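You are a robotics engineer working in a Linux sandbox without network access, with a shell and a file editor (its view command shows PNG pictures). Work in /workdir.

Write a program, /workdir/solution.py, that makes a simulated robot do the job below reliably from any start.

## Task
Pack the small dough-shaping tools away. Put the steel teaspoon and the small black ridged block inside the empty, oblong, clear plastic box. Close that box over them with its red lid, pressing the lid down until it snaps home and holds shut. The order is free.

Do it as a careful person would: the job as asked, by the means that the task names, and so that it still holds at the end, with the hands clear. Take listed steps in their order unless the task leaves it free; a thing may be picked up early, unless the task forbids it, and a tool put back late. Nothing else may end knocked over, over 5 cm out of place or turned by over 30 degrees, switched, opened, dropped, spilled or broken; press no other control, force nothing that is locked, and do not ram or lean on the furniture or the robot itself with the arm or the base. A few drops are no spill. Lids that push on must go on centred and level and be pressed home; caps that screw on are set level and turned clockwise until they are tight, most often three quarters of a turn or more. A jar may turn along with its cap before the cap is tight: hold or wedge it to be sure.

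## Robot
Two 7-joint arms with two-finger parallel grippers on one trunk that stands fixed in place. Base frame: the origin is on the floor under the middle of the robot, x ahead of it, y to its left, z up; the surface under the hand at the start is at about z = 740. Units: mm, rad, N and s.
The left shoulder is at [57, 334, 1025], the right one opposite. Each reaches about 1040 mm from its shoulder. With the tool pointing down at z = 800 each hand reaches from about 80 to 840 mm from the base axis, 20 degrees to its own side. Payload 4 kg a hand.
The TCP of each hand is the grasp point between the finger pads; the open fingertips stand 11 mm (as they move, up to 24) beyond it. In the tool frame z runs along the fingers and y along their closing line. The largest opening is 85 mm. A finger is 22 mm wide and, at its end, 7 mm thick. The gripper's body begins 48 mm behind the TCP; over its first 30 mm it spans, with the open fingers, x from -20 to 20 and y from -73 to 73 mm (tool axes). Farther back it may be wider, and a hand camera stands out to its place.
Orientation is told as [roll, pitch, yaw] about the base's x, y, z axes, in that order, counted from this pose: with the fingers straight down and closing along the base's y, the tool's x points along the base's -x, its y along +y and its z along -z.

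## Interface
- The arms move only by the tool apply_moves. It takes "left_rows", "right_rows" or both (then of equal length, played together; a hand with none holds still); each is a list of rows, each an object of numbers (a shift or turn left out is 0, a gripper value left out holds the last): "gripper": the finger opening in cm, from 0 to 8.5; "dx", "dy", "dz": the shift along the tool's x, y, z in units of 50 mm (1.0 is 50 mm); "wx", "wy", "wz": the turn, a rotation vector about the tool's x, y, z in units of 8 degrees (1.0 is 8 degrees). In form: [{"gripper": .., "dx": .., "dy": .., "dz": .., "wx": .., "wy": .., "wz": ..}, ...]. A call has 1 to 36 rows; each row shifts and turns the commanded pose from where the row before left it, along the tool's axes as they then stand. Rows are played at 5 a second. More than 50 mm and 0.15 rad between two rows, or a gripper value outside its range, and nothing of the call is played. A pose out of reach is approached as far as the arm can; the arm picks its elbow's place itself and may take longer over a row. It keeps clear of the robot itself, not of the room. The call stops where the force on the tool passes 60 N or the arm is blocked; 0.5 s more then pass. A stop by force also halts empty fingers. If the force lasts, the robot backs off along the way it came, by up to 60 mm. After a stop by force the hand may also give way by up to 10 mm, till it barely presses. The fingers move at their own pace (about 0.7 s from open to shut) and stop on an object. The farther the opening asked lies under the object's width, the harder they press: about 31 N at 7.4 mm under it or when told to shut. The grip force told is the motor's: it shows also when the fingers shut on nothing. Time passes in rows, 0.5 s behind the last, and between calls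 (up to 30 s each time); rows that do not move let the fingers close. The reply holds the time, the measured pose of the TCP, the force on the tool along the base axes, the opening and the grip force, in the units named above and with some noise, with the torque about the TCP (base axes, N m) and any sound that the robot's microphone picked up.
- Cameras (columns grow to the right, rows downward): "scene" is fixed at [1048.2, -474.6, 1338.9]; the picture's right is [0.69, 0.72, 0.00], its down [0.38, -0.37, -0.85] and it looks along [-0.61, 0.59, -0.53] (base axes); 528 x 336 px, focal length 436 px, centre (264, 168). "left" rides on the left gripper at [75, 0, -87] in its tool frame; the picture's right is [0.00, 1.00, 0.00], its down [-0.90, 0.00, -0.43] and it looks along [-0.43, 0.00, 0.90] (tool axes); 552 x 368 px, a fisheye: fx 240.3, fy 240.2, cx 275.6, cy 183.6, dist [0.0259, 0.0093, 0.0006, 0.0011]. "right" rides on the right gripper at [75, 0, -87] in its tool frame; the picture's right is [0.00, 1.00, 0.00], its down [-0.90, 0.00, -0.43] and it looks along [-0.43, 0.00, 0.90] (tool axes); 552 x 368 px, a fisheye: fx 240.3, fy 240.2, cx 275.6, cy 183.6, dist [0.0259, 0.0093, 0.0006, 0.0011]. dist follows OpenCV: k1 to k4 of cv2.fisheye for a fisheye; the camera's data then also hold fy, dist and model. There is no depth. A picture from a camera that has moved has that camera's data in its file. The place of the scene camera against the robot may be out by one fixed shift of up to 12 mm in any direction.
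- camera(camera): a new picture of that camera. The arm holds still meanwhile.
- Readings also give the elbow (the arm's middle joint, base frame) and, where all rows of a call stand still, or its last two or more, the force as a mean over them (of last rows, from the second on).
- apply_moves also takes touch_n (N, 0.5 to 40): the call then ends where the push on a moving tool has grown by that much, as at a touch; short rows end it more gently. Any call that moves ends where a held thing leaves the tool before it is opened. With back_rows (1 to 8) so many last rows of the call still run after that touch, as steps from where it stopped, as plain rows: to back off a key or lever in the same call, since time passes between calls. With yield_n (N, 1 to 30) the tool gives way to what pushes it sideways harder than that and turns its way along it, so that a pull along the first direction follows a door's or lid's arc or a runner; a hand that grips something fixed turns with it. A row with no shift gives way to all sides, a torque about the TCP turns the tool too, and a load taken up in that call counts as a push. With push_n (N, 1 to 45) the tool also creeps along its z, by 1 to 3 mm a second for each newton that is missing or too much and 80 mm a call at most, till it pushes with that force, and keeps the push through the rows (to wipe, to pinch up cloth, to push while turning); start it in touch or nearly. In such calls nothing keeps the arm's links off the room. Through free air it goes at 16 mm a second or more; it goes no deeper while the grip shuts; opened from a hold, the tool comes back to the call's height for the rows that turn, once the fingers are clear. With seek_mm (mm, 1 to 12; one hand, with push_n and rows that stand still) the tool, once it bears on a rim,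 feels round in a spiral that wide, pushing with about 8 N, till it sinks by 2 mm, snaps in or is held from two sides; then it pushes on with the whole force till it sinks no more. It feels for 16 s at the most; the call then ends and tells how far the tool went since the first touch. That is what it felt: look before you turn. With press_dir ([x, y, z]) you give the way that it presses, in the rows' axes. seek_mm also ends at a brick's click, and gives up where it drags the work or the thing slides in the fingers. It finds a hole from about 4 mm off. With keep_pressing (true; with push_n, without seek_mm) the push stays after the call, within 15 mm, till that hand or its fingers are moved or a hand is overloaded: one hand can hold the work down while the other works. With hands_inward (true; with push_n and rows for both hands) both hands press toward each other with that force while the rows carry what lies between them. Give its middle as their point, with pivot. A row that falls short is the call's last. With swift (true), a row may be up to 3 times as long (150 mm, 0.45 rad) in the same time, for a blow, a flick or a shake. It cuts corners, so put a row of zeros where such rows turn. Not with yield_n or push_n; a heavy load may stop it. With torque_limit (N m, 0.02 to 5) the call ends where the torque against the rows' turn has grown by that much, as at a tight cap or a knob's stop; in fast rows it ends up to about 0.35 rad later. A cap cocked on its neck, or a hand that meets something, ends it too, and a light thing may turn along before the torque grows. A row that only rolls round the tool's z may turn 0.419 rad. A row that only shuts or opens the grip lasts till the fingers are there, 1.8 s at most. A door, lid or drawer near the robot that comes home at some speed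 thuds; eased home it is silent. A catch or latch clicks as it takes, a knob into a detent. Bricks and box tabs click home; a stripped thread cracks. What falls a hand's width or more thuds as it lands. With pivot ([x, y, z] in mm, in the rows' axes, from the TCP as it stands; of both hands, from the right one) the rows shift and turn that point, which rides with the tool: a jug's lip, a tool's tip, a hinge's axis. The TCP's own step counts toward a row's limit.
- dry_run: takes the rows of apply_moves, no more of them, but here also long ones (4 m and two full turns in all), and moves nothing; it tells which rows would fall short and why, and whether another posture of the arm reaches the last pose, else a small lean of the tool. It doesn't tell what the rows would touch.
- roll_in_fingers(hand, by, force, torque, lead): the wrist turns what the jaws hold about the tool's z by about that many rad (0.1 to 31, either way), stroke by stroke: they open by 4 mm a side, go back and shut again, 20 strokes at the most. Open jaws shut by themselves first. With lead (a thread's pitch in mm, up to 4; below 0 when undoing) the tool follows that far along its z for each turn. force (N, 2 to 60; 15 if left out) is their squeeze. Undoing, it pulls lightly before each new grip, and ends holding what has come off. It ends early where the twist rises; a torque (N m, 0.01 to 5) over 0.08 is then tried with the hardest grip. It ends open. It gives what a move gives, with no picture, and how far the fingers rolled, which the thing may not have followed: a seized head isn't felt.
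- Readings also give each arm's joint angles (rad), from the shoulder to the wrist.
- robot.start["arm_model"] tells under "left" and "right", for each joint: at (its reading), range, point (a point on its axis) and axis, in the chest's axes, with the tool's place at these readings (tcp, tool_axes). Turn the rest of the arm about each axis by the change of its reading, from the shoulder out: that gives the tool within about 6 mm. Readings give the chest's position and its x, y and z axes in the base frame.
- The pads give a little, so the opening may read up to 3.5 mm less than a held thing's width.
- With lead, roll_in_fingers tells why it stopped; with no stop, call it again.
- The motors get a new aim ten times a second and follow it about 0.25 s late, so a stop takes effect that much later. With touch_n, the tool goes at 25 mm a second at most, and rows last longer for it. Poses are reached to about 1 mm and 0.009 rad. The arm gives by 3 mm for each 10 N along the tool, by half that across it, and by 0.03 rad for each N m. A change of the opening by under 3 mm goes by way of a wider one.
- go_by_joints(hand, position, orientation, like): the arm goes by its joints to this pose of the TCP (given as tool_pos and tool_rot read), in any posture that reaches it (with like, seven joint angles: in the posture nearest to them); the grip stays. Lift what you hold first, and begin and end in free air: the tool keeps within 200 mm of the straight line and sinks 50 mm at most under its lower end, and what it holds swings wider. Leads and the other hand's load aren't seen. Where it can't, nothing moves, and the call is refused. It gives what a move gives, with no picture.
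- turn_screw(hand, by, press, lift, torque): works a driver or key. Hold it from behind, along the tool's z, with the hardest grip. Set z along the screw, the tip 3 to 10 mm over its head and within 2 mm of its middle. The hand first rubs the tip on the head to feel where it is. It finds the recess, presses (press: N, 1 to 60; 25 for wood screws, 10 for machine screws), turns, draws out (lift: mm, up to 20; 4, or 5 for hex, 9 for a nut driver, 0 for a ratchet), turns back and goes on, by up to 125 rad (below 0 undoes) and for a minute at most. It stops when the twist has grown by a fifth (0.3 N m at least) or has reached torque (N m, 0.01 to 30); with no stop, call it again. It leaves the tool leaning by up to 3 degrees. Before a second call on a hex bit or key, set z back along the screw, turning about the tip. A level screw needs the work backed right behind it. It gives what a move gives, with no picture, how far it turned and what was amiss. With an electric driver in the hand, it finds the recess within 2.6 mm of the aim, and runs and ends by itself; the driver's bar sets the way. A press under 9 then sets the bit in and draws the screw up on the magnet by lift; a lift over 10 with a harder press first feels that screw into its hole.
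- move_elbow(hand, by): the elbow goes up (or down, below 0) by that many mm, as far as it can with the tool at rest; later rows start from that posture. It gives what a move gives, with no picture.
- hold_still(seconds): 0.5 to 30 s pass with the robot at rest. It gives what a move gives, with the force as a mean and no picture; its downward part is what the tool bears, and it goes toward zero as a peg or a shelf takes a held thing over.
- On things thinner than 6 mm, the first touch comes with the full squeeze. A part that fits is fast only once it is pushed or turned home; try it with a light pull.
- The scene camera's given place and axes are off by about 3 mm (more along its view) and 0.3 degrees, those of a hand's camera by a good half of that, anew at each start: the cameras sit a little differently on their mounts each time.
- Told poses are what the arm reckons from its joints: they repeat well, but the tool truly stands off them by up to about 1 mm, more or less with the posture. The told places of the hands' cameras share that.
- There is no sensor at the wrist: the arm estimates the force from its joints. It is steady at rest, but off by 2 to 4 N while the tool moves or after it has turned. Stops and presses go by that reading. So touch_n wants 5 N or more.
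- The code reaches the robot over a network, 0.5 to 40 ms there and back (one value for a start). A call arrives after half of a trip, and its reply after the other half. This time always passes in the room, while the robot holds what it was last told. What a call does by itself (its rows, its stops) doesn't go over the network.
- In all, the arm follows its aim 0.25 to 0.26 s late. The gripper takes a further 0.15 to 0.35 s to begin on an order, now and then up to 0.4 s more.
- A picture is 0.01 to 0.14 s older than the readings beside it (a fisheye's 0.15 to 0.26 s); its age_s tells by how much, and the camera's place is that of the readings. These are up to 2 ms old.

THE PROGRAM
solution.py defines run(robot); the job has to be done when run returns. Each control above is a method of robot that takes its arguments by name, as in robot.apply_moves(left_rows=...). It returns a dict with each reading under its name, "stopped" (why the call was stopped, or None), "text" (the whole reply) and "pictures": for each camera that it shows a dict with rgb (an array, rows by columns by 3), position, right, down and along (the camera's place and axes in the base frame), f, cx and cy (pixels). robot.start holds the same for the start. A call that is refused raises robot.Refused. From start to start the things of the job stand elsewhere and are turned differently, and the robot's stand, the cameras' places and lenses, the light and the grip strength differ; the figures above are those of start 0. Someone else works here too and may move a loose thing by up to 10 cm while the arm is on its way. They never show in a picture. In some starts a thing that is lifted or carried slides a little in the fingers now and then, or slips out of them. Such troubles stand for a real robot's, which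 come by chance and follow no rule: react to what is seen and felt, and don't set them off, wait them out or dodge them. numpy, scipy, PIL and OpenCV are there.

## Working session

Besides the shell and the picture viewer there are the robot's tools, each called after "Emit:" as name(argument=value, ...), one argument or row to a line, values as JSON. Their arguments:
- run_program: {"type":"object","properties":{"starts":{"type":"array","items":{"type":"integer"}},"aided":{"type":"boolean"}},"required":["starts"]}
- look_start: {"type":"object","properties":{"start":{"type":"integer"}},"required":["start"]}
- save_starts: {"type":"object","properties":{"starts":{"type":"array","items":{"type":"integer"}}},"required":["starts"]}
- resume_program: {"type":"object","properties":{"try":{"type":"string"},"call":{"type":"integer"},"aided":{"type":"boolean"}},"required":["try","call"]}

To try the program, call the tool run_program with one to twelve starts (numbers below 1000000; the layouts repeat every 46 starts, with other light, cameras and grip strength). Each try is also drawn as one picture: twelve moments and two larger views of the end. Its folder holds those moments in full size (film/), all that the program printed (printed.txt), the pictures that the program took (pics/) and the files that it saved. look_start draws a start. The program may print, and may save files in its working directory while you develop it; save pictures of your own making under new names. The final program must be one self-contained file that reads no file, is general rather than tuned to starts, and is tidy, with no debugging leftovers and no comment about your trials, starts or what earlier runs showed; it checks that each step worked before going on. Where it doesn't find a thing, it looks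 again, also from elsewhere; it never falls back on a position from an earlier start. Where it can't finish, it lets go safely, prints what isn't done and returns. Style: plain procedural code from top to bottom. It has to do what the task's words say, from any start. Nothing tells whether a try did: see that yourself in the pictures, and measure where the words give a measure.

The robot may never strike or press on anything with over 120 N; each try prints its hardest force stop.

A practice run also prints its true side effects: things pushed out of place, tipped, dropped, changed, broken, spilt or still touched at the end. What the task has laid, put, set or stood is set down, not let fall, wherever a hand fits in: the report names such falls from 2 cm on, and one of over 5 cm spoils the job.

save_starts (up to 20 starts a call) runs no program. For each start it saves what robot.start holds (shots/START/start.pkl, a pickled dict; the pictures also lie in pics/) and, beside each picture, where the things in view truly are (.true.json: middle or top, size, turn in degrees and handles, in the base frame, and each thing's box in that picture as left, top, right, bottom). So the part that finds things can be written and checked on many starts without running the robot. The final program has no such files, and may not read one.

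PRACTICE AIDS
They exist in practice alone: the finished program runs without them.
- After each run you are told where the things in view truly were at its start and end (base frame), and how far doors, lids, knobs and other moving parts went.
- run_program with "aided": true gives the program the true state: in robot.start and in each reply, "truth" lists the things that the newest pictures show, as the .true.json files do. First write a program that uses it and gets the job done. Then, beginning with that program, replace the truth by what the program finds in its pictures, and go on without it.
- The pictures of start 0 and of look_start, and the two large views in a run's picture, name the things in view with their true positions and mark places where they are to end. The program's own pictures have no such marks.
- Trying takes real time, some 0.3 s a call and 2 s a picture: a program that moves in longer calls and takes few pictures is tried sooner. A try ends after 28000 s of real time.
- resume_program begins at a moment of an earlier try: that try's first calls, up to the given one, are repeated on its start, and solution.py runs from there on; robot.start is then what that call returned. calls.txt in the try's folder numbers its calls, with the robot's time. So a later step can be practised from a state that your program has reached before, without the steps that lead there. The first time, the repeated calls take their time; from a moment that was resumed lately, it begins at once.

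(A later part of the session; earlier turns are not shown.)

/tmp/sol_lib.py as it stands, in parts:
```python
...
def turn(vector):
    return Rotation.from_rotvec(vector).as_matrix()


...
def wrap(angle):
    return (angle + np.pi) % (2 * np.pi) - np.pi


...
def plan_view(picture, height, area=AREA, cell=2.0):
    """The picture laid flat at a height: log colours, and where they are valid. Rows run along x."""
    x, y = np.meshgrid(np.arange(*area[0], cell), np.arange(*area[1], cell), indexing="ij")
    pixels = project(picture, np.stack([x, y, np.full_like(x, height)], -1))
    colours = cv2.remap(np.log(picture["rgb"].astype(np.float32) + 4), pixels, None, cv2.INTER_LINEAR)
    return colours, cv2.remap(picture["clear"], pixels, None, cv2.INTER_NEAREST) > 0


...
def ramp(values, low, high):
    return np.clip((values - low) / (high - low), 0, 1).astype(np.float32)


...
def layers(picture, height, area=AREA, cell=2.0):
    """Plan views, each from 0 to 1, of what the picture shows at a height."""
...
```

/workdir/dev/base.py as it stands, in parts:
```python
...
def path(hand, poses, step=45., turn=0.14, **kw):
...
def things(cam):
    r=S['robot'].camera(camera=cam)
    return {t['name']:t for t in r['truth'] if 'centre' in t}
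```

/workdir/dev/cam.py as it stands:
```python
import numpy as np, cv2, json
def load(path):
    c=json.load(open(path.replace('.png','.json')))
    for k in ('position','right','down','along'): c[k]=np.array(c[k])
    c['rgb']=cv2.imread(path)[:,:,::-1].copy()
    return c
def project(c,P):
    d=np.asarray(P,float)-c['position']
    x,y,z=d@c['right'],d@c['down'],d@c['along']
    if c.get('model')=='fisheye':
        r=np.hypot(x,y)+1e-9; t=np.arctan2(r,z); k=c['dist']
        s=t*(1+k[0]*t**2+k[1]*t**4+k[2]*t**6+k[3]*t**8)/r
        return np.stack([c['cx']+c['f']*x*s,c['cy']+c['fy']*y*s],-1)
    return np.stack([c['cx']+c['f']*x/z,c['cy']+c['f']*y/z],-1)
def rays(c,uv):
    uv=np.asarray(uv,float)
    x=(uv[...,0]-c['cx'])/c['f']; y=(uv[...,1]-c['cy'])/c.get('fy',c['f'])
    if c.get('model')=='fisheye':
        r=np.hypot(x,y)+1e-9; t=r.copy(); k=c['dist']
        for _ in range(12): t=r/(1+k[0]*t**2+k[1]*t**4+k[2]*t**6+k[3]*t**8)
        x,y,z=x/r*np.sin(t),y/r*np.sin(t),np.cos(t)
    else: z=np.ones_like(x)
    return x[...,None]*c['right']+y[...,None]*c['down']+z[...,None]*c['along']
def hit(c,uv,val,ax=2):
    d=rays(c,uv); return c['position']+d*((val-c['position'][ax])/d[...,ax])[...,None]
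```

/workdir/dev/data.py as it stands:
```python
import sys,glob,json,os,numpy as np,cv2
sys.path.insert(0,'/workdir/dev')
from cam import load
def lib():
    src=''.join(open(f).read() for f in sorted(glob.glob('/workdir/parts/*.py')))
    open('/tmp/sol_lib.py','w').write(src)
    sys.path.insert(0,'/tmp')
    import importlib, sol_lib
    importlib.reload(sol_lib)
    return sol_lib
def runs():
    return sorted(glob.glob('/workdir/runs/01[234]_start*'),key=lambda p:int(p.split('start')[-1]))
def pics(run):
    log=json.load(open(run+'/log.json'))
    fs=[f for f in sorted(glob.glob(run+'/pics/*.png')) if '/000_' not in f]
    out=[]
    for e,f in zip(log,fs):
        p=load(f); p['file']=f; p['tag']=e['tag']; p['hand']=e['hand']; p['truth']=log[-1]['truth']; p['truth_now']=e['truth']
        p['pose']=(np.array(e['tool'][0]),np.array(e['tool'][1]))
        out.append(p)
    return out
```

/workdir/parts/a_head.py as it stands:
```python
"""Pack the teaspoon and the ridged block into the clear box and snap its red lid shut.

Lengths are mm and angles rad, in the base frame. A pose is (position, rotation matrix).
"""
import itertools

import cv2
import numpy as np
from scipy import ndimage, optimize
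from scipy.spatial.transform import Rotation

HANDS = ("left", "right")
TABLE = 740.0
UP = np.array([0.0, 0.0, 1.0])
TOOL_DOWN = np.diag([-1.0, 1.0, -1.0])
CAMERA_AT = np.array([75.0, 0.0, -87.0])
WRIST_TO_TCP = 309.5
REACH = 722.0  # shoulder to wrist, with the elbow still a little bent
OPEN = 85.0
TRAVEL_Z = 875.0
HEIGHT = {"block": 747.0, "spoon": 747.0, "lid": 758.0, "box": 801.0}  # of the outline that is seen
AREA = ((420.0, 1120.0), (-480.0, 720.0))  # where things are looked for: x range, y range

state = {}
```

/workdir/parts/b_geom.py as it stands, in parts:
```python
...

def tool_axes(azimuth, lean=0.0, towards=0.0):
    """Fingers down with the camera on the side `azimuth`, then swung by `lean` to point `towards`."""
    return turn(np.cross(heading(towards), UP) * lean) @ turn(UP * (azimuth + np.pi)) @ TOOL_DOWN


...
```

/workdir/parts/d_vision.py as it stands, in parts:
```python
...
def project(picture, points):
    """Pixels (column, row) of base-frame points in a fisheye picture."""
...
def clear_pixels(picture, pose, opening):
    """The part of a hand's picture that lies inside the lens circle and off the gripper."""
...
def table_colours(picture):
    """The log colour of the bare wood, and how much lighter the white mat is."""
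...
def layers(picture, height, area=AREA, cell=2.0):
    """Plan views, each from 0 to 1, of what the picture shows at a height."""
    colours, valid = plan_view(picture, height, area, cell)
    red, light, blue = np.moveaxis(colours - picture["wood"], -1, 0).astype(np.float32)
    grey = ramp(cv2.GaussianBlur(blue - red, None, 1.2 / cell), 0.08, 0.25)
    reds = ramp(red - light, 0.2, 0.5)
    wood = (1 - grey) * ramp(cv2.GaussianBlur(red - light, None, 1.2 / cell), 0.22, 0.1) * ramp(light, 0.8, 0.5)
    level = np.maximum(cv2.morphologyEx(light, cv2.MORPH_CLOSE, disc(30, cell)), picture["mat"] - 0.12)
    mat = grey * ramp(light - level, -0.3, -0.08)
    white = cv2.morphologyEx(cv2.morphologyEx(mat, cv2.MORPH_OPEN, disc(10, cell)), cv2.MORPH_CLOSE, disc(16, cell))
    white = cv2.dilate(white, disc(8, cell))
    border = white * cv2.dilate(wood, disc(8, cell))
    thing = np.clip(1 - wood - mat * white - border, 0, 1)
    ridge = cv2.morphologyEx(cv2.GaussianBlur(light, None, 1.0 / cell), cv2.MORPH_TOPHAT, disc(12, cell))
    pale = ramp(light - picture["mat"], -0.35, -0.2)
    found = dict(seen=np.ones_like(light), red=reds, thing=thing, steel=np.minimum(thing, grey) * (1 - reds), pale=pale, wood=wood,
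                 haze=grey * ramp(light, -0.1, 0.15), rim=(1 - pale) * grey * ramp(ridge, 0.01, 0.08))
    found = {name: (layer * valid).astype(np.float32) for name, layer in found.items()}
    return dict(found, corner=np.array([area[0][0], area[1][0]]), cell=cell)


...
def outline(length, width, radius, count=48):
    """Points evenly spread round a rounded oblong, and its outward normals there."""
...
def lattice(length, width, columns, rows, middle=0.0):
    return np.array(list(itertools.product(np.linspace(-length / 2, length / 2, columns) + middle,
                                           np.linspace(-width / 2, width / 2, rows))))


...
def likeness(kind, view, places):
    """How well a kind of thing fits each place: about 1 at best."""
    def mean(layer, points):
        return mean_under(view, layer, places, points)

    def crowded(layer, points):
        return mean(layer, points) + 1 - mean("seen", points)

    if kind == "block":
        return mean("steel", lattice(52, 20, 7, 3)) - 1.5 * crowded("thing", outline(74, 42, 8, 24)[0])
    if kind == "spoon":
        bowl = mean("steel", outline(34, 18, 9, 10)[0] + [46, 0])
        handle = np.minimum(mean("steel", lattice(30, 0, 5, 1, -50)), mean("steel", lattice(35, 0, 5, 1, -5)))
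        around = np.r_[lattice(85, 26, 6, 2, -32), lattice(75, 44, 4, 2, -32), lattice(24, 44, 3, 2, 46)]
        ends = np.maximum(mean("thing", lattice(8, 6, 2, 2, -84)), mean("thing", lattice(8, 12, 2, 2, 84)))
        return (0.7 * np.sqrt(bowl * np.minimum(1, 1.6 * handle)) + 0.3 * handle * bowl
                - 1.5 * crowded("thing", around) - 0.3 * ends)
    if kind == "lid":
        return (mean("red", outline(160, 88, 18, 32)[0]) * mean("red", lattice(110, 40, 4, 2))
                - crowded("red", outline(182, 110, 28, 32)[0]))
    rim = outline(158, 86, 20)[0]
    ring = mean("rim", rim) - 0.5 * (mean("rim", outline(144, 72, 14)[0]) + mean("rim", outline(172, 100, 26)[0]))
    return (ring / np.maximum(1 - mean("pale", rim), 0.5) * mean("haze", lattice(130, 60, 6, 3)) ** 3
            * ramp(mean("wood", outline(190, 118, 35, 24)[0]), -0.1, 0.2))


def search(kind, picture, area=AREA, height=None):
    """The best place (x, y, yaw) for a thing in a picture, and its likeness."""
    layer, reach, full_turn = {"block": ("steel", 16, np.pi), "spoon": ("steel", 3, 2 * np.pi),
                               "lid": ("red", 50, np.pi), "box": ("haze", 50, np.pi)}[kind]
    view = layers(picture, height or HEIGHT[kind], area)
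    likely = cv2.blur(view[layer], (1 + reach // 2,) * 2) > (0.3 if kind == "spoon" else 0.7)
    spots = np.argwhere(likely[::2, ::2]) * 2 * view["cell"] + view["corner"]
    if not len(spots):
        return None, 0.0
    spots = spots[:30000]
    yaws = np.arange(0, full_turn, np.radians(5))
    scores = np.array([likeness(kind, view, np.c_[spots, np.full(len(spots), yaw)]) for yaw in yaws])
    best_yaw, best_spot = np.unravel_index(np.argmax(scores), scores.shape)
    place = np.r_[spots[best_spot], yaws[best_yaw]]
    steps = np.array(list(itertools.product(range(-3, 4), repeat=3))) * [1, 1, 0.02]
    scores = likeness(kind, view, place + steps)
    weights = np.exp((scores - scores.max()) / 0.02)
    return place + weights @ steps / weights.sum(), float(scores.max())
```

View /tmp/m1.png

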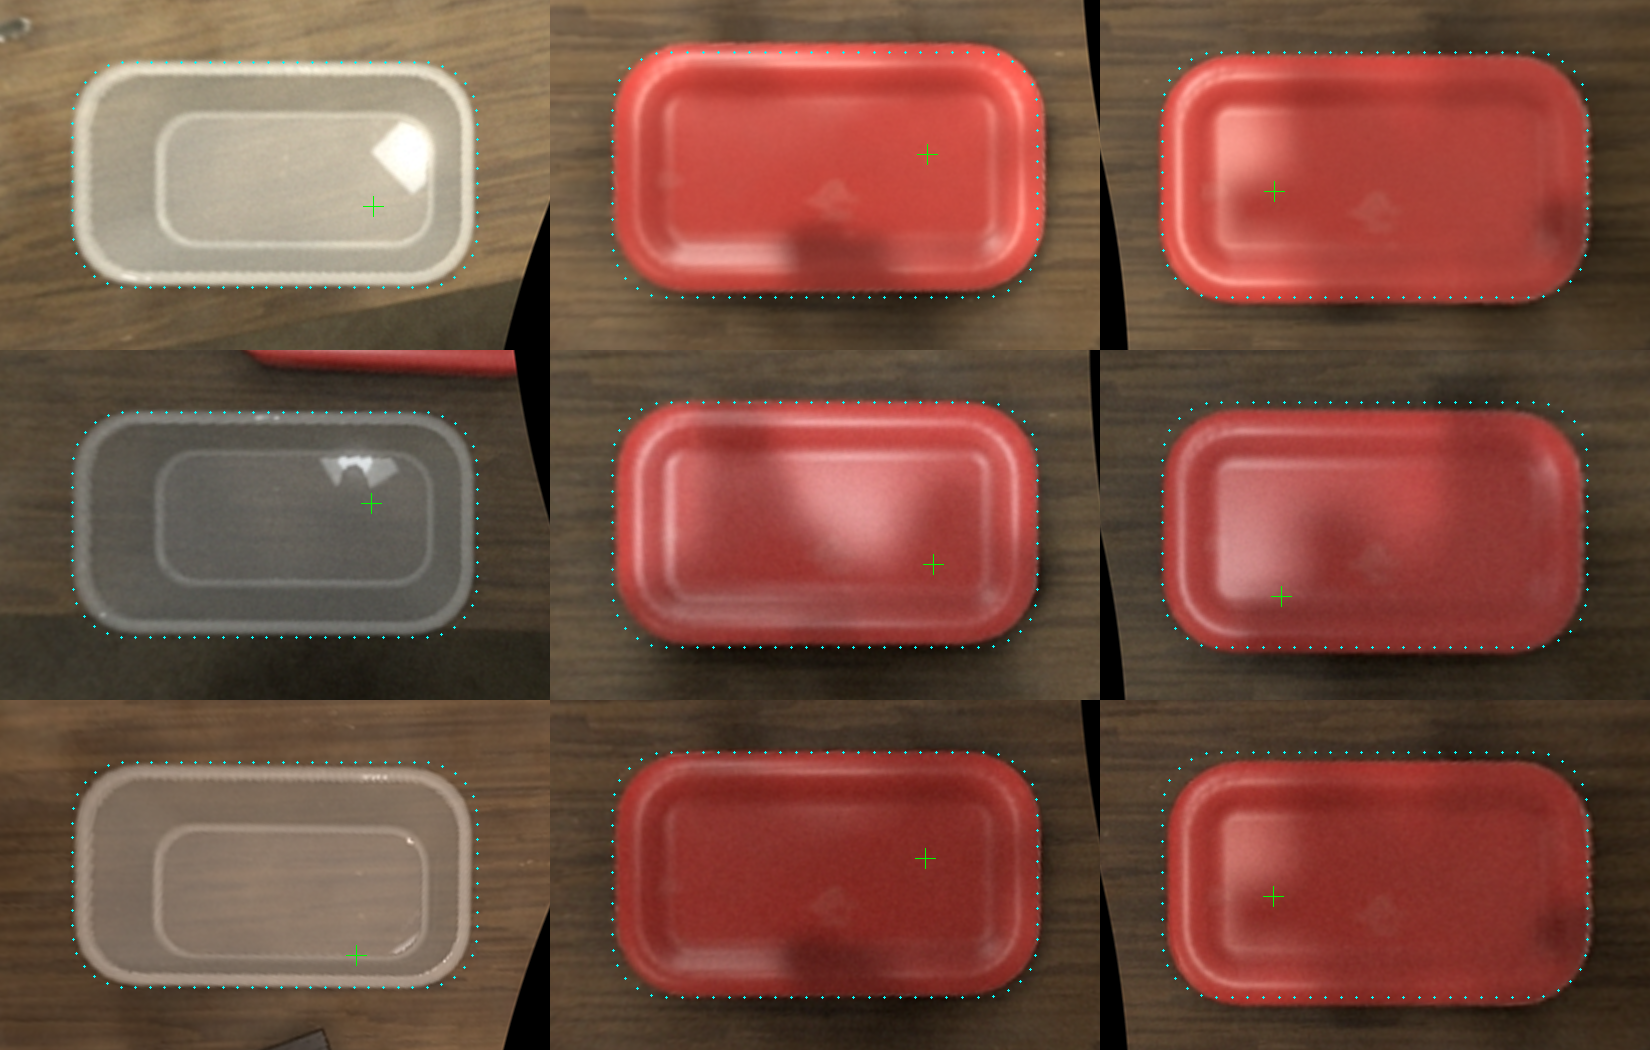

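```bash
cd /workdir && cat >> parts/d_vision.py <<'E'


def fit_edges(kind, picture, pose):
    """Shift and turn a pose in its own plane till the outline lies on the picture's edges.

    Returns the pose and the share of the outline that was found there.
    """
    length, width, radius, side, least = EDGES[kind]
    points, normals = (np.c_[v, np.zeros(96)] for v in outline(length, width, radius, 96))
    red, green, _ = np.moveaxis(picture["rgb"].astype(np.float32), -1, 0) / np.exp(picture["wood"])[:, None, None]
    signal = (red - green if kind == "lid" else green).astype(np.float32)
    levers = np.c_[normals[:, :2], points[:, 0] * normals[:, 1] - points[:, 1] * normals[:, 0], np.ones(96)]
    centre, axes = pose
    for span in (9, 5, 3, 3):
        faces_camera = np.sum(((picture["position"] - centre) @ axes - points) * normals, axis=1) > 0
        edge = points - np.outer(faces_camera, UP) * side
        offsets = np.arange(-span - 1, span + 1.1, 0.25)
        pixels = project(picture, centre + (edge[:, None] + offsets[:, None] * normals[:, None]) @ axes.T)
        profiles = cv2.remap(signal, pixels, None, cv2.INTER_CUBIC)
        slopes = -4 * ndimage.gaussian_filter1d(profiles, 3, axis=1, order=1)[:, 4:-4]
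        found = offsets[4:-4][slopes.argmax(1)]
        good = cv2.remap(picture["clear"], pixels, None, cv2.INTER_NEAREST).all(1) & (slopes.max(1) > least)
        if good.sum() < 20:
            return pose, 0.0
        step = optimize.least_squares(lambda s: np.r_[levers[good] @ s - found[good], s * [0.1, 0.1, 1, 1]],
                                      np.zeros(4), loss="cauchy", f_scale=span / 6).x
        centre, axes = centre + axes[:, :2] @ step[:2], axes @ turn(UP * step[2])
    return (centre, axes), float(np.mean(good * np.exp(-(levers @ step - found) ** 2)))
E
sed -i 's/^TRAVEL_Z = 875.0/TRAVEL_Z = 875.0\nEDGES = {"box": (161.0, 89.0, 23.0, 2.0, 0.04), "lid": (170.0, 98.0, 27.0, 10.0, 0.08)}  # length, width, corner, side, contrast/' parts/a_head.py
cat > dev/t_fit.py <<'E'
import sys; sys.path.insert(0,'/workdir/dev')
from data import *
L=lib()
np.set_printoptions(precision=1,suppress=True,linewidth=200,sign=' ')
rng=np.random.default_rng(0)
A={'box':[],'lid':[]}
for r in runs():
    P=pics(r); line=r.split('start')[-1].rjust(2)
    for kind,tag in (('box','food box'),('lid','lid')):
        E=[];S=[];O=[]
        for p in P:
            if p['tag']!=tag: continue
            p['clear']=L.clear_pixels(p,p['pose'],85); p['wood'],p['mat']=L.table_colours(p)
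            t=p['truth'][tag]; c=np.array(t['centre'],float); yaw=np.radians(t['yaw'])
            c0=c+np.r_[rng.uniform(-3,3,2),0]; y0=yaw+rng.uniform(-.03,.03)
            if kind=='box': c0[2]=801; ax=L.turn(L.UP*y0)
            else: c0[2]=759.5; ax=L.turn(L.UP*y0)@L.turn([0,0.055,0])
            (c1,a1),sc=L.fit_edges(kind,p,(c0,ax))
            if kind=='lid': S.append(L.fit_edges(kind,p,(c0,L.turn(L.UP*y0)@L.turn([0,-0.055,0])))[1])
            S.append(sc)
            e=np.r_[(c1-c)[:2],np.degrees(L.wrap(np.arctan2(a1[1,0],a1[0,0])-yaw))]; E.append(e)
            O.append((np.r_[e[:2],0]@p['pose'][1])[:2])
        A[kind].append(np.mean(E,0))
        line+=f" {kind} {p['hand'][0]} avg {np.mean(E,0)} tool {O[0]}{O[-1]} sc {' '.join('%.2f'%s for s in S)} |"
    print(line)
for k in A: print(k,np.mean(A[k],0),np.std(A[k],0))
E
python dev/t_fit.py
```

```text
 0 box r avg [ 0.1  0.9  0.4] tool [ 0.3  2.8][ 2.   2.3] sc 0.86 0.87 | lid r avg [ 0.2  0.9 -0.1] tool [ 0.1 -1.6][ 1.8 -0.9] sc 0.61 0.86 0.67 0.88 |
 1 box r avg [ 0.7  1.3 -0.2] tool [-1.1 -0.4][ 1.8 -0.5] sc 0.79 0.79 | lid r avg [ 1.  -0.4  0.1] tool [ 1.9 -3. ][ 0.8 -1.2] sc 0.64 0.88 0.60 0.89 |
 2 box r avg [-1.5 -0.4  0.8] tool [ 1.7  0.8][ 2.4 -2.1] sc 0.78 0.80 | lid r avg [-1.   0.1  0.2] tool [ 1.4  0.1][ 1.8 -1.8] sc 0.64 0.78 0.61 0.74 |
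 3 box r avg [-0.4 -1.5 -0.6] tool [ 0.5  0.5][ 2.   1.5] sc 0.85 0.86 | lid r avg [-0.7 -0.1 -0.2] tool [ 1.7  0.6][ 1.8 -0.9] sc 0.69 0.88 0.58 0.88 |
 4 box r avg [-0.1  1.1  0.4] tool [-0.7  0.4][ 1.2 -0.5] sc 0.82 0.73 | lid r avg [ 0.7  1.   0.1] tool [-2.7 -0.9][-0.8  0.6] sc 0.65 0.80 0.64 0.74 |
 6 box r avg [ 0.7 -1.1  0. ] tool [ 0.  -2.3][-2.6 -2.1] sc 0.83 0.83 | lid r avg [-0.1 -1.5 -0.1] tool [ 0.4 -2.3][-2.6 -2.9] sc 0.64 0.83 0.65 0.76 |
 8 box r avg [ 0.6 -0.1 -0.1] tool [ 2.   0.2][ 2.   1.4] sc 0.82 0.85 | lid r avg [ 0.7 -1.3 -0.1] tool [ 2.6  1.1][-0.2  1.9] sc 0.63 0.86 0.53 0.85 |
 9 box r avg [-0.3 -1.3 -0.3] tool [ 1.1 -0.7][-1.1 -2. ] sc 0.63 0.58 | lid r avg [ 0.2 -2.1 -0.3] tool [ 1.9 -0.1][-2.4 -0.1] sc 0.67 0.78 0.66 0.74 |
10 box r avg [ 0.1  1.4 -0.4] tool [ 0.7 -1.3][ 3.5 -1.7] sc 0.53 0.58 | lid r avg [ 0.3 -0.6 -0. ] tool [ 1.6  0.7][ 0.2  1.1] sc 0.63 0.84 0.60 0.80 |
12 box r avg [-0.9  1.2 -0.3] tool [-0.5 -1.1][ 2.3 -2.2] sc 0.79 0.79 | lid r avg [-0.6  0.4 -0.1] tool [ 0.5 -1.1][ 1.3 -2.1] sc 0.58 0.81 0.52 0.78 |
13 box r avg [ 0.   1.4 -0.3] tool [ 1.4 -1.9][ 3.9 -0.7] sc 0.84 0.83 | lid r avg [ 0.4  1.3  0.2] tool [ 0.6 -2.3][ 3. -1.] sc 0.64 0.83 0.52 0.76 |
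15 box r avg [-0.1  0.4  0. ] tool [ 1.1  0.2][ 1.9 -0.1] sc 0.88 0.85 | lid r avg [ 0.4 -0.6 -0.3] tool [-2.2 -0.4][-3.5  0.1] sc 0.63 0.87 0.59 0.86 |
16 box r avg [-0.4  0.  -0.3] tool [ 3.2  0.7][ 3.1  0. ] sc 0.90 0.89 | lid r avg [ 1.  -0.4  0. ] tool [ 0.6 -1. ][-0.4  0.9] sc 0.62 0.88 0.58 0.85 |
17 box r avg [ 0.3  0.3 -0.2] tool [-1.2 -0.9][-0.3 -0.5] sc 0.85 0.83 | lid r avg [-0.6 -1.2 -0.1] tool [ 3.   0.9][ 0.8 -0.7] sc 0.63 0.86 0.56 0.77 |
19 box r avg [-0.8 -1.  -0.5] tool [ 3.  -1.7][ 0.7 -2.4] sc 0.88 0.90 | lid r avg [-1.2 -0.5 -0.2] tool [ 0.9  1. ][ 0.3 -1.4] sc 0.64 0.79 0.63 0.74 |
22 box r avg [-0.1 -0.5  0.3] tool [ 2.1 -0.4][ 1.1 -0.4] sc 0.87 0.85 | lid r avg [-0.3 -1.5 -0.2] tool [ 1.1  0.2][-1.7 -1.1] sc 0.63 0.86 0.59 0.89 |
23 box r avg [ 0.4 -0.2 -0.2] tool [ 1.6 -1.9][ 1.2 -1. ] sc 0.86 0.83 | lid r avg [-0.4  0.1  0.1] tool [ 0.9  1.6][ 1.4  1. ] sc 0.64 0.87 0.60 0.86 |
24 box r avg [-0.8  1.7 -0.6] tool [-1.4  0.8][ 1.3 -1.9] sc 0.70 0.66 | lid r avg [-1.2 -1.   0.1] tool [ 0.9 -0.6][-0.6 -3.2] sc 0.64 0.86 0.59 0.80 |
25 box r avg [-1.4  1.  -0. ] tool [ 1.  -0.7][ 2.  -3.6] sc 0.39 0.69 | lid r avg [ 1.1 -0.3 -0.4] tool [ 3.1 -3. ][ 1.9 -1. ] sc 0.62 0.86 0.57 0.80 |
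29 box r avg [-0.8 -0.4 -0. ] tool [ 1.5 -1.4][ 1.3 -3. ] sc 0.62 0.57 | lid r avg [-0.6 -0.4  0. ] tool [ 1.6 -2.5][ 0.9 -3.7] sc 0.65 0.84 0.47 0.78 |
box [-0.2  0.2 -0.1] [ 0.6  1.   0.3]
lid [-0.  -0.4 -0.1] [ 0.7  0.9  0.2]
```

```bash
cd /workdir && sed -n '/^def run/,$p' runs/010_start1/solution.py | head -90; head -40 runs/010_start1/printed.txt | cut -c1-200; echo ......; sed -n '/^def things/,$p' runs/009_start1/solution.py | head -90
```

```text
def run(robot):
    begin(robot)
    T = Rot.from_rotvec([0.055,0,0]).as_matrix()
    R = T @ rot(-np.pi/2)
    L = np.array([730,-220,0.])
    move('right', L+[0, 110, 850], R, grip=40,quiet=True)
    move('right', L+[0, 110, 790], R, quiet=True)
    move('right', L+[0, 110, 768], R, step=8,quiet=True)
    move('right', L+[0, 92, 768], R, step=2,quiet=True)
    t=truth('lid','right'); print('tcp-lid',pose('right')[0]-t['centre'])
    move('right', L+[0, 94, 768], R, step=2,quiet=True)
    grip('right',60)
    move('right', L+[0, 88.5, 768], R, step=2,quiet=True)
    grip('right', 0)
    t=truth('lid','right'); print('tcp-lid',pose('right')[0]-t['centre'])
    move('right', L+[0, 88.5, 787], R, step=5,quiet=True)
    move('right', L+[0, 90, 860], rot(-np.pi/2), step=15,quiet=True)
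    t=truth('lid','right')
    p,Rn=pose('right')
    off = Rn.T@(np.array(t['centre'])-p); print(off)
    P = off+[82,0,8.5]
    B=np.array([623,20,0.]); a0=np.radians(-101-180)
    move('right', [650,-150,860], rot(-np.pi), step=25,quiet=True)
    move('right', B-rot(a0)@off*[1,1,0]+[0,0,860], rot(a0), step=25,quiet=True)
    for du,dv,da in ((0,0,0),(-3,0,0),(4,0,0),(0,3,0),(0,-3,0),(0,5,0),(0,-5,0),(0,0,2),(0,0,-2),(0,0,4),(0,0,-4),(0,3,-2),(0,3,2)):
        a=a0+np.radians(da)
        def at(u,z,th):
            Rb=rot(a,-np.radians(th))
            return B+Rz(a)@[-81+u+du,dv,801+z]-Rb@P, Rb
        path('right',[at(-22,25,22)],step=15)
        path('right',[at(-22,-4,22)],step=8)
        path('right',[at(2,-4,22)]+[at(2+4*k/10,-4-2.5*k/10,22*(1-k/10)) for k in range(1,11)],step=3)
        tt=things('right')
        b,l=tt['food box'],tt['lid']
        print(du,dv,da,'f',S['r']['right_contact_force'],'box',np.array(b['centre'])-B,b['yaw'],b['tilt'],'lid',np.array(l['centre'])-B,l['yaw'],l['tilt'])
        path('right',[at(5.5,-5,6),at(5,25,10)],step=4,turn=0.03)
        tt=things('right'); b=tt['food box']
        p,Rn=pose('right'); print('      off',Rn.T@(np.array(tt['lid']['centre'])-p), b['centre'],b['yaw'])
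        B=np.array(b['centre'])*[1,1,0]; a0=np.radians(b['yaw']-180)
   truth lid [730.0, -224.0, 753.0] -90.0 3 [740.0, 767.0]
tcp-lid [-0.2 95.6 15. ]
grip right 60 -> 60.5 0.0 [1.0, -0.9, -1.1] None
grip right 0 -> 50.0 32.4 [1.7, -0.9, -1.5] None
   truth lid [730.0, -224.0, 753.0] -90.0 3 [740.0, 767.0]
tcp-lid [ 0.2 92.7 14.9]
   truth lid [730.0, -224.0, 850.0] -90.0 0 [841.0, 859.0]
[-93.9   0.1   9.3]
0 0 0 f [0.9, 0.2, -1.7] box [  3.   7. 770.] -101.0 0 lid [  3.   7. 804.] 79.0 0
      off [-93.8  -0.8   8.9] [625.0, 27.0, 770.0] -102.0
-3 0 0 f [0.8, 0.3, -1.8] box [  2.   4. 770.] -102.0 0 lid [  2.   4. 805.] 78.0 0
      off [-93.7  -0.7   8.8] [627.0, 31.0, 770.0] -102.0
4 0 0 f [0.1, 0.5, -1.9] box [  3.  11. 770.] -102.0 0 lid [  3.  11. 805.] 78.0 0
      off [-94.3  -0.8   9.2] [630.0, 42.0, 770.0] -102.0
0 3 0 f [1.8, -0.5, -2.7] box [  0.   7. 770.] -102.0 0 lid [  0.   8. 805.] 78.0 0
      off [-93.6  -0.6   8.8] [630.0, 49.0, 770.0] -102.0
0 -3 0 f [1.3, 0.1, -1.3] box [  5.   6. 770.] -102.0 0 lid [  5.   6. 806.] 78.0 0
      off [-93.4  -0.3   7.8] [635.0, 56.0, 770.0] -102.0
0 5 0 f [1.0, -1.5, 3.4] box [  1.   9. 771.] -101.0 0 lid [ -2.   8. 810.] 78.0 1
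      off [-94.2  -0.6   7.8] [636.0, 65.0, 770.0] -101.0
0 -5 0 f [1.3, -1.6, 2.7] box [  2.   9. 770.] -102.0 0 lid [  7.   6. 810.] 79.0 1
      off [-93.6  -0.1   8.8] [639.0, 74.0, 770.0] -102.0
0 0 2 f [0.5, -0.2, -0.7] box [  2.   7. 770.] -100.0 0 lid [  2.   7. 806.] 80.0 0
      off [-94.2  -0.9   8.3] [641.0, 82.0, 770.0] -100.0
0 0 -2 f [0.4, -0.1, -0.3] box [  2.   8. 770.] -102.0 0 lid [  2.   7. 806.] 78.0 1
      off [-93.8  -0.2   8.4] [643.0, 90.0, 770.0] -102.0
0 0 4 f [-0.1, -1.4, 1.9] box [  1.   9. 771.] -101.0 0 lid [  2.   8. 810.] 82.0 1
      off [-94.1  -0.7   8. ] [644.0, 99.0, 770.0] -101.0
0 0 -4 f [1.3, -0.2, 1.8] box [  3.   8. 770.] -102.0 0 lid [  3.   7. 809.] 75.0 0
      off [-94.6  -0.6   8.6] [647.0, 108.0, 770.0] -101.0
0 3 -2 f [0.0, -0.5, 2.3] box [  2.   8. 770.] -102.0 0 lid [  0.   8. 809.] 77.0 1
      off [-94.2  -0.6   8.1] [650.0, 116.0, 770.0] -102.0
0 3 2 f [-0.7, -1.6, 1.6] box [  0.   8. 770.] -102.0 0 lid [ -1.   9. 810.] 80.0 0
      off [-93.9  -0.3   7.9] [650.0, 125.0, 770.0] -101.0
......
```

```bash
cd /workdir && cat > /tmp/t4.py <<'E'
import sys; sys.path.insert(0,'/workdir/dev')
from data import *
L=lib()
ims=[]
for r in runs()[::2]+runs()[1:4:2]:
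    W=0;M=0
    for p in pics(r)[:6]:
        p['clear']=L.clear_pixels(p,p['pose'],85); p['wood'],p['mat']=L.table_colours(p)
        col,v=L.plan_view(p,740,cell=4.0)
        red,light,blue=np.moveaxis(cv2.GaussianBlur((col-p['wood']).astype(np.float32),None,1.5),-1,0)
        olive=2*light-red-blue
        lay=L.layers(p,740,cell=4.0)
        X=420+4*np.arange(v.shape[0])[:,None]; Y=-480+4*np.arange(v.shape[1])[None]
        steep=np.hypot(X-p['position'][0],Y-p['position'][1])<1.3*(p['position'][2]-740)
        wood=lay['wood']*L.ramp(olive,0.07,0.04)*(cv2.erode(v.astype(np.uint8),np.ones((5,5)))>0)*steep
        W=np.maximum(W,wood); M=np.maximum(M,lay['seen']*(1-lay['thing'])*lay['pale']*steep)
    im=(np.dstack([M,W,W])*255).astype(np.uint8)[::-1,::-1].copy()
    cv2.putText(im,r[-7:],(2,12),0,0.45,(0,0,255),1)
    ims.append(im)
cv2.imwrite('/tmp/m1.png',cv2.resize(np.vstack([np.hstack(ims[i:i+4]) for i in range(0,12,4)]),None,fx=1.4,fy=1.4))
E
python /tmp/t4.py
```

```text
(no output)
```

View /tmp/m1.png

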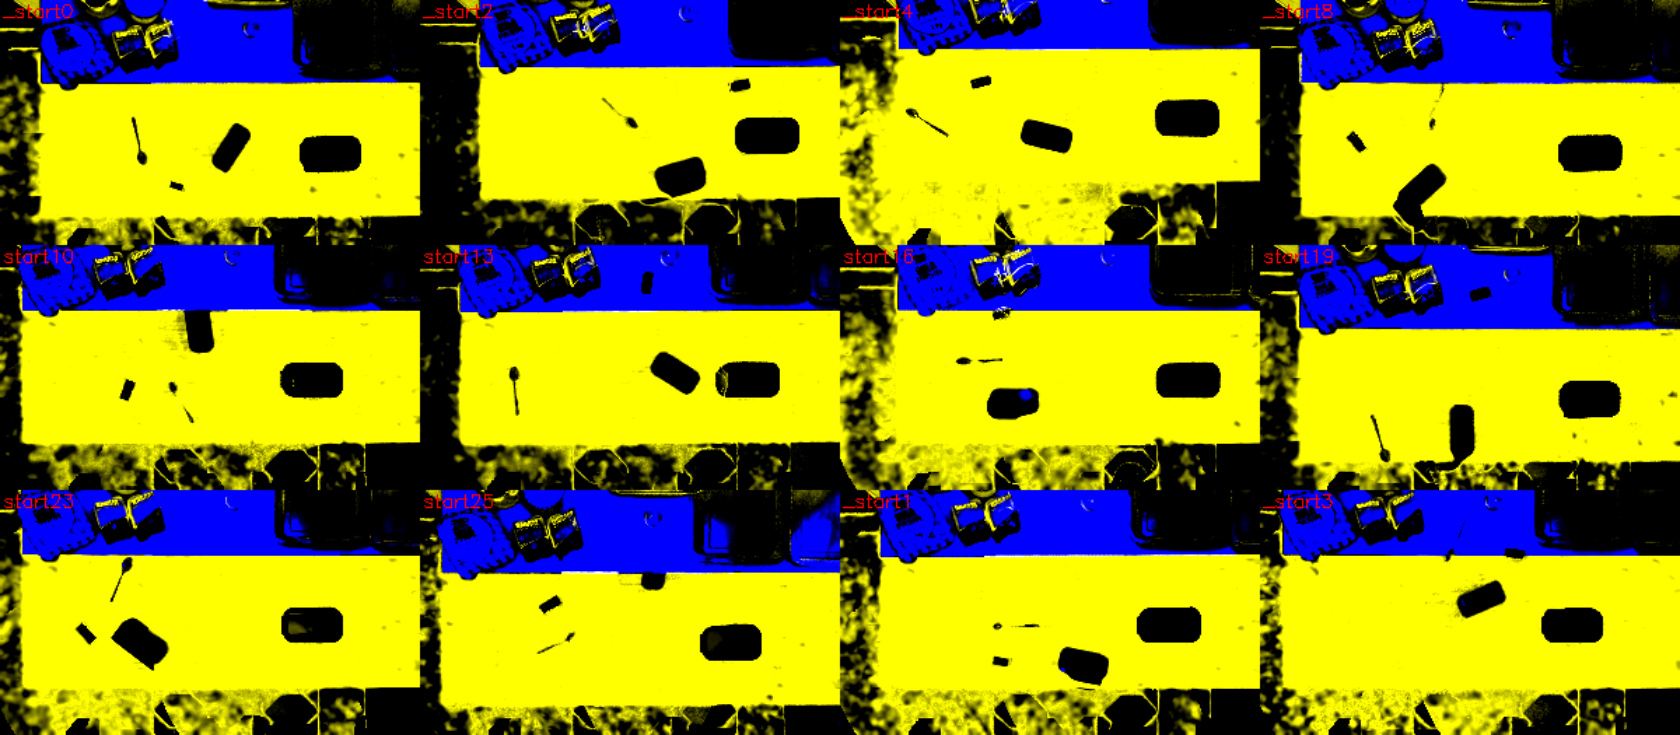

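```bash
cd /workdir && cat > parts/a_head.py <<'E'
"""Pack the teaspoon and the ridged block into the clear box and snap its red lid shut.

The hand cameras find the things. What lies out of reach is drawn nearer under a fingertip; a box
that was drawn nearer is slid back once it is shut. The lid is held by its tab, hooked over the
box's near end, swung level and pressed home. Every step is checked and, if need be, tried again.

Lengths are mm and angles rad, in the base frame. A pose is (position, rotation matrix).
"""
import functools
import itertools

import cv2
import numpy as np
from scipy import ndimage, optimize
from scipy.spatial.transform import Rotation

HANDS = ("left", "right")
UP = np.array([0.0, 0.0, 1.0])
TOOL_DOWN = np.diag([-1.0, 1.0, -1.0])
CAMERA_AT = np.array([75.0, 0.0, -87.0])
WRIST_TO_TCP = 309.5
REACH = 722.0  # shoulder to wrist, with the elbow still a little bent
OPEN = 85.0
REST = {"left": (480.0, 380.0, 1000.0), "right": (480.0, -330.0, 1000.0)}
ELBOW_UP = {"left": [0.0, 0.5, 0.0, 1.4, 0.0, 1.3, 0.0], "right": [0.0, 0.5, 0.0, 1.4, 0.0, 1.3, 0.0]}

TABLE = 740.0
FLOOR = TABLE + 4  # of the box
RIM = TABLE + 61
SHUT_TOP = RIM + 6.5  # the lid's top when it is home
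TRAVEL_Z = 860.0
AREA = ((420.0, 1120.0), (-480.0, 720.0))  # where things are looked for: x range, y range

# Footprints (length, width, corner radius), tops, and the heights of the things' own frames.
SHAPE = {"block": (60, 28, 2), "spoon": (140, 29, 14), "lid": (170, 98, 27), "box": (161, 89, 23)}
TOP = {"block": TABLE + 13, "spoon": TABLE + 14, "lid": TABLE + 27, "box": RIM}
HEIGHT = {"block": TABLE + 7, "spoon": TABLE + 7, "lid": TABLE + 13, "box": RIM}
LEAST_LIKENESS = {"block": 0.75, "spoon": 0.65, "lid": 0.6, "box": 0.3}

# Openings on the way down to a thing, on it, and to let it go in the box.
GRIP = {"block": (80.0, 60.0, 72.0), "spoon": (36.0, 6.0, 16.0)}
TAB_WIDTH = 50.0
LID_IN_HAND = np.array([93.9, 0.0, 9.3])  # the lid's middle in the tool frame

state = {}


class Setback(Exception):
    """A step did not work this time."""


E
python - <<'E'
src=open('/workdir/parts/d_vision.py').read()
a=src.index('def search(')
src=src[:a]+'''def search(kind, picture, area, height):
    """The best likeness of a thing in a picture, and its place (x, y, yaw)."""
    layer, core, full_turn = {"block": ("steel", 16, np.pi), "spoon": ("steel", 3, 2 * np.pi),
                              "lid": ("red", 50, np.pi), "box": ("not bare", 50, np.pi)}[kind]
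    view = layers(picture, height, area)
    likely = cv2.blur(view[layer], (1 + core // 2,) * 2) > (0.3 if kind == "spoon" else 0.7)
    spots = (np.argwhere(likely[::2, ::2]) * 2 * view["cell"] + view["corner"])[:30000]
    if not len(spots):
        return 0.0, None
    yaws = np.arange(0, full_turn, np.radians(5))
    scores = np.array([likeness(kind, view, np.c_[spots, np.full(len(spots), yaw)]) for yaw in yaws])
    best_yaw, best_spot = np.unravel_index(np.argmax(scores), scores.shape)
    place = np.r_[spots[best_spot], yaws[best_yaw]]
    steps = np.array(list(itertools.product(range(-3, 4), repeat=3))) * [1, 1, 0.02]
    scores = likeness(kind, view, place + steps)
    weights = np.exp((scores - scores.max()) / 0.02)
    return float(scores.max()), place + weights @ steps / weights.sum()


def fit_edges(kind, picture, pose):
    """Move the pose of the lid or the box till its outline lies on the picture's edges.

    Returns the pose and the share of the outline that was found there.
    """
    top, bottom, contrast, tilt_cost = {"lid": (5.0, -8.5, 0.08, 10.0), "box": (0.0, -2.0, 0.04, 1e4)}[kind]
    points, normals = (np.c_[v, np.zeros(96)] for v in outline(*SHAPE[kind], 96))
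    red, green, _ = np.moveaxis(picture["rgb"] / np.exp(picture["wood"]), -1, 0).astype(np.float32)
    signal = red - green if kind == "lid" else green
    costs = np.array([0.1, 0.1, 0.1 if kind == "lid" else 1.0, tilt_cost, tilt_cost, 1.0])
    centre, axes = pose
    for span in (9, 9, 5, 3, 3):
        eye = (picture["position"] - centre) @ axes
        facing = np.sum((eye - points) * normals, axis=1)
        edge = points + np.outer(np.where(facing > 0, bottom, top), UP)
        across = normals - np.outer(facing / (eye[2] - edge[:, 2]), UP)
        levers = np.c_[across, np.cross(edge, across)]
        offsets = np.arange(-span - 1, span + 1.1, 0.25)
        pixels = project(picture, centre + (edge[:, None] + offsets[:, None] * normals[:, None]) @ axes.T)
        profiles = cv2.remap(signal, pixels, None, cv2.INTER_CUBIC)
        slopes = -4 * ndimage.gaussian_filter1d(profiles, 3, axis=1, order=1)[:, 4:-4]
        found = offsets[4:-4][slopes.argmax(1)]
        good = cv2.remap(picture["clear"], pixels, None, cv2.INTER_NEAREST).all(1) & (slopes.max(1) > contrast)
        if good.sum() < 20:
            return pose, 0.0
        step = optimize.least_squares(lambda s: np.r_[levers[good] @ s - found[good], s * costs],
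                                      np.zeros(6), loss="cauchy", f_scale=span / 6, x_scale="jac").x
        centre, axes = centre + axes @ step[:3], axes @ turn(step[3:])
    return (centre, axes), float(np.mean(good * np.exp(-(levers @ step - found) ** 2)))


def locate(kind, picture, area=AREA):
    """The likeness and the pose of a thing in a picture; the pose is None where it isn't seen."""
    heights = [HEIGHT[kind]] + ([RIM] if kind == "lid" else [])
    above = 4.0 if kind == "lid" else 0.0
    score, place, height = max((search(kind, picture, area, h + above) + (h,) for h in heights),
                               key=lambda found: found[0])
    if score < LEAST_LIKENESS[kind]:
        return score, None
    pose = np.r_[place[:2], height], turn(UP * place[2])
    if kind in ("lid", "box"):
        pose, share = fit_edges(kind, picture, pose)
        if share < 0.25:
            return score, None
    if kind == "box":
        pose = np.r_[pose[0][:2], RIM], turn(UP * yaw_of(pose))
    if kind == "lid":
        # The lid's x runs from the tab to the far end; on the table the tab props its end up.
        lying = pose[0][2] < TABLE + 30 or "lid" not in state["things"]
        if pose[1][:, 0] @ (UP if lying else -state["things"]["lid"][1][:, 0]) > 0:
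            pose = pose[0], pose[1] @ turn(UP * np.pi)
    return score, pose
'''
src=src.replace('''                 haze=grey * ramp(light, -0.1, 0.15), rim=(1 - pale) * grey * ramp(ridge, 0.01, 0.08))
    found = {name: (layer * valid).astype(np.float32) for name, layer in found.items()}
''','''                 rim=(1 - pale) * grey * ramp(ridge, 0.01, 0.08),
                 olive=ramp(cv2.GaussianBlur(2 * light - red - blue, None, 6 / cell), 0.02, 0.06))
    found = {name: (layer * valid).astype(np.float32) for name, layer in found.items()}
    found["not bare"] = grey * valid
''')
a=src.index('    rim = outline(158, 86, 20)[0]'); b=src.index('def search(')
src=src[:a]+'''    rim, inside = outline(158, 86, 20)[0], lattice(130, 60, 6, 3)
    ring = mean("rim", rim) - 0.5 * (mean("rim", outline(144, 72, 14)[0]) + mean("rim", outline(172, 100, 26)[0]))
    return (ring / np.maximum(mean("seen", rim) - mean("pale", rim), 0.5)
            * (1 - mean("seen", inside) + mean("not bare", inside)) ** 3
            * ramp(mean("wood", outline(190, 118, 35, 24)[0]), -0.1, 0.2))


'''+src[b:]
src=src.replace('"not bare"','"grey"').replace('''    found["grey"] = grey * valid
''','').replace("pale=pale, wood=wood,","pale=pale, wood=wood, grey=grey,")
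open('/workdir/parts/d_vision.py','w').write(src)
src=open('/workdir/parts/b_geom.py').read()
src=src.replace('''def tool_axes(''','''def yaw_of(pose):
    return np.arctan2(pose[1][1, 0], pose[1][0, 0])


def tool_axes(''',1)
open('/workdir/parts/b_geom.py','w').write(src)
E
cat > dev/t_loc.py <<'E'
import sys; sys.path.insert(0,'/workdir/dev')
from data import *
from multiprocessing import Pool
cv2.setNumThreads(1)
L=lib(); L.state['things']={}
np.set_printoptions(precision=1,suppress=True,linewidth=220,sign=' ')
def job(r):
    P=pics(r); line=r.split('start')[-1].rjust(2); A={}
    for kind,tag in (('box','food box'),('lid','lid')):
        E=[];S=[]
        for p in P:
            if p['tag']!=tag: continue
            p['clear']=L.clear_pixels(p,p['pose'],85); p['wood'],p['mat']=L.table_colours(p)
            t=p['truth'][tag]; c=np.array(t['centre'],float); yaw=np.radians(t['yaw'])
            sc,pose=L.locate(kind,p,((c[0]-200,c[0]+200),(c[1]-200,c[1]+200)))
            S.append(sc)
            if pose is None: line+=' NONE'; continue
            dy=L.wrap(L.yaw_of(pose)-yaw) if kind=='lid' else L.wrap(2*(L.yaw_of(pose)-yaw))/2
            E.append(np.r_[pose[0]-c,np.degrees([dy,pose[1][2,0],pose[1][2,1]])])
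        A[kind]=np.mean(E,0)
        line+=f" {kind} avg {np.mean(E,0)} diff {E[0]-E[-1]} sc {' '.join('%.2f'%s for s in S)} |"
    print(line); return A
if __name__=='__main__':
    with Pool(2) as P: R=P.map(job,runs())
    for k in ('box','lid'): print(k,np.mean([a[k] for a in R],0),np.std([a[k] for a in R],0))
E
python dev/t_loc.py
```

```text
 0 box avg [  0.1   1.   31.    0.4   0.    0. ] diff [-5.5 -0.3  0.   0.3  0.   0. ] sc 0.73 0.83 | lid avg [ 0.2  0.9  7.4 -0.1 -3.5 -0.1] diff [ 3.1 -3.2  0.6  0.1  1.   0.5] sc 0.91 0.85 |
 1 box avg [ 0.6  1.2 31.  -0.2  0.   0. ] diff [ 0.8 -0.6  0.   0.1  0.   0. ] sc 0.61 0.53 | lid avg [ 0.9 -0.4  4.   0.1 -3.6  0.5] diff [ 4.8 -2.6  0.6  0.1  0.6 -0.7] sc 0.94 0.88 |
 2 box avg [-1.5 -0.3 31.   0.8  0.   0. ] diff [ 2.8 -2.4  0.   0.2  0.   0. ] sc 0.57 0.58 | lid avg [-0.9  0.3  0.1  0.2 -3.5  0.1] diff [ 2.1 -1.8 -0.3  0.1  1.3 -0.9] sc 0.97 0.85 |
 8 box avg [ 0.6 -0.1 31.  -0.1  0.   0. ] diff [-2.1 -3.4  0.   0.2  0.   0. ] sc 0.65 0.64 | lid avg [ 0.7 -1.3  1.8 -0.1 -3.7 -0.6] diff [-2.5 -3.  -0.6 -0.   0.4  0. ] sc 0.97 0.91 |
 9 box avg [ 1.1 -1.1 31.   0.   0.   0. ] diff [ 0.7  2.6  0.  -0.5  0.   0. ] sc 0.70 0.70 | lid avg [ 0.4 -2.1 -1.9 -0.1 -3.5  0.9] diff [-0.   2.   0.2  0.1  0.6  1.5] sc 0.93 0.86 |
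10 box avg [-0.   0.9 31.  -0.3  0.   0. ] diff [ 2.  -3.7  0.   0.3  0.   0. ] sc 0.92 0.88 | lid avg [ 0.4 -0.7  0.2 -0.  -3.7 -0. ] diff [-1.3 -1.6  0.5  0.1  0.2 -0.4] sc 0.95 0.89 |
22 box avg [-0.1 -0.5 31.   0.3  0.   0. ] diff [ 0.  -3.2  0.   0.2  0.   0. ] sc 0.76 0.74 | lid avg [-0.3 -1.6  3.3 -0.2 -3.6 -0.2] diff [ 1.   0.1  0.3  0.3  0.3 -0.4] sc 0.96 0.89 |
23 box avg [ 0.4 -0.2 31.  -0.2  0.   0. ] diff [ 2.7 -2.5  0.   0.1  0.   0. ] sc 0.69 0.60 | lid avg [-0.4  0.3  2.5  0.2 -3.6 -0.1] diff [-1.7 -2.7 -0.7  0.2  1.  -1.2] sc 0.94 0.86 |
24 box avg [-0.5  0.9 31.  -0.6  0.   0. ] diff [ 1.5  1.4  0.  -0.   0.   0. ] sc 0.47 0.49 | lid avg [-1.2 -1.   0.6  0.1 -3.7  0.4] diff [ 3.9  0.9  0.7  0.2  0.5 -0.6] sc 0.97 0.92 |
 3 box avg [-0.5 -1.5 31.  -0.6  0.   0. ] diff [-0.3  2.   0.   0.2  0.   0. ] sc 0.69 0.78 | lid avg [-0.6 -0.3  5.1 -0.2 -3.7 -0. ] diff [ 1.7 -4.3  1.1 -0.1  0.7 -1.5] sc 0.94 0.89 |
 4 box avg [-0.1  0.8 31.   0.4  0.   0. ] diff [ 0.1  0.2  0.   0.1  0.   0. ] sc 0.64 0.48 | lid avg [ 0.7  1.  -0.8  0.1 -3.7  0.4] diff [-0.1  4.9  1.1  0.2  1.2  0.6] sc 0.94 0.95 |
 6 box avg [ 0.8 -1.2 31.   0.   0.   0. ] diff [ 2.6  4.6  0.   0.   0.   0. ] sc 0.78 0.69 | lid avg [-0.  -1.5 -0.2 -0.1 -3.5 -0.2] diff [ 4.5  4.   1.  -0.1  1.2  1.1] sc 0.96 0.85 |
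12 box avg [-0.9  1.3 31.  -0.3  0.   0. ] diff [ 3.5 -0.3  0.   0.1  0.   0. ] sc 0.63 0.65 | lid avg [-0.4  0.5 -0.4 -0.  -3.4  0.3] diff [ 3.3 -0.3  0.6  0.1  0.7 -0.2] sc 0.89 0.82 |
13 box avg [ 0.2  1.5 31.  -0.3  0.   0. ] diff [ 4.5 -3.5  0.   0.2  0.   0. ] sc 0.62 0.54 | lid avg [ 0.4  1.3  0.5  0.2 -3.6  0.1] diff [ 3.8 -2.1  0.6 -0.1  1.2  0.3] sc 0.97 0.89 |
15 box avg [-0.1  0.4 31.   0.   0.   0. ] diff [-0.7 -3.   0.  -0.1  0.   0. ] sc 0.77 0.65 | lid avg [ 0.3 -0.8  1.7 -0.2 -3.6  0.3] diff [-0.8  5.9  2.   0.   0.6  0.4] sc 0.86 0.85 |
16 box avg [-0.4 -0.  31.  -0.3  0.   0. ] diff [-1.9 -6.4  0.   0.1  0.   0. ] sc 0.86 0.85 | lid avg [ 1.  -0.5  2.7  0.  -3.9 -0.1] diff [ 0.1 -0.4 -0.3  0.2  0.5  0.5] sc 0.97 0.89 |
17 box avg [ 0.3  0.3 31.  -0.2  0.   0. ] diff [ 1.8  1.1  0.   0.   0.   0. ] sc 0.69 0.72 | lid avg [-0.6 -1.2  0.2  0.  -3.5  0.7] diff [ 0.4 -2.6  0.6 -0.1  1.4 -0.5] sc 0.81 0.81 |
19 box avg [-0.8 -1.  31.  -0.6  0.   0. ] diff [ 2.2 -5.5  0.   0.1  0.   0. ] sc 0.87 0.74 | lid avg [-1.2 -0.5 -1.  -0.1 -3.7 -0.2] diff [ 0.4  0.3 -0.5  0.   1.   1. ] sc 0.96 0.89 |
25 NONE box avg [-1.9  1.5 31.   0.2  0.   0. ] diff [ 0.  0.  0.  0.  0.  0.] sc 0.30 0.58 | lid avg [ 1.2 -0.4  1.4 -0.4 -3.9 -0.4] diff [ 5.  -3.4  0.4  0.   0.9  1. ] sc 0.94 0.85 |
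29 box avg [-0.4 -0.4 31.  -0.2  0.   0. ] diff [ 5.7  0.2  0.  -0.2  0.   0. ] sc 0.86 0.93 | lid avg [-0.6 -0.3 -0.1  0.  -3.5 -0. ] diff [ 6.4 -0.7  0.7  0.1  1.2  0.4] sc 0.98 0.87 |
box [-0.1  0.2 31.  -0.1  0.   0. ] [ 0.7  0.9  0.   0.4  0.   0. ]
lid [ 0.  -0.4  1.4 -0.  -3.6  0.1] [ 0.7  0.9  2.2  0.2  0.1  0.4]
```

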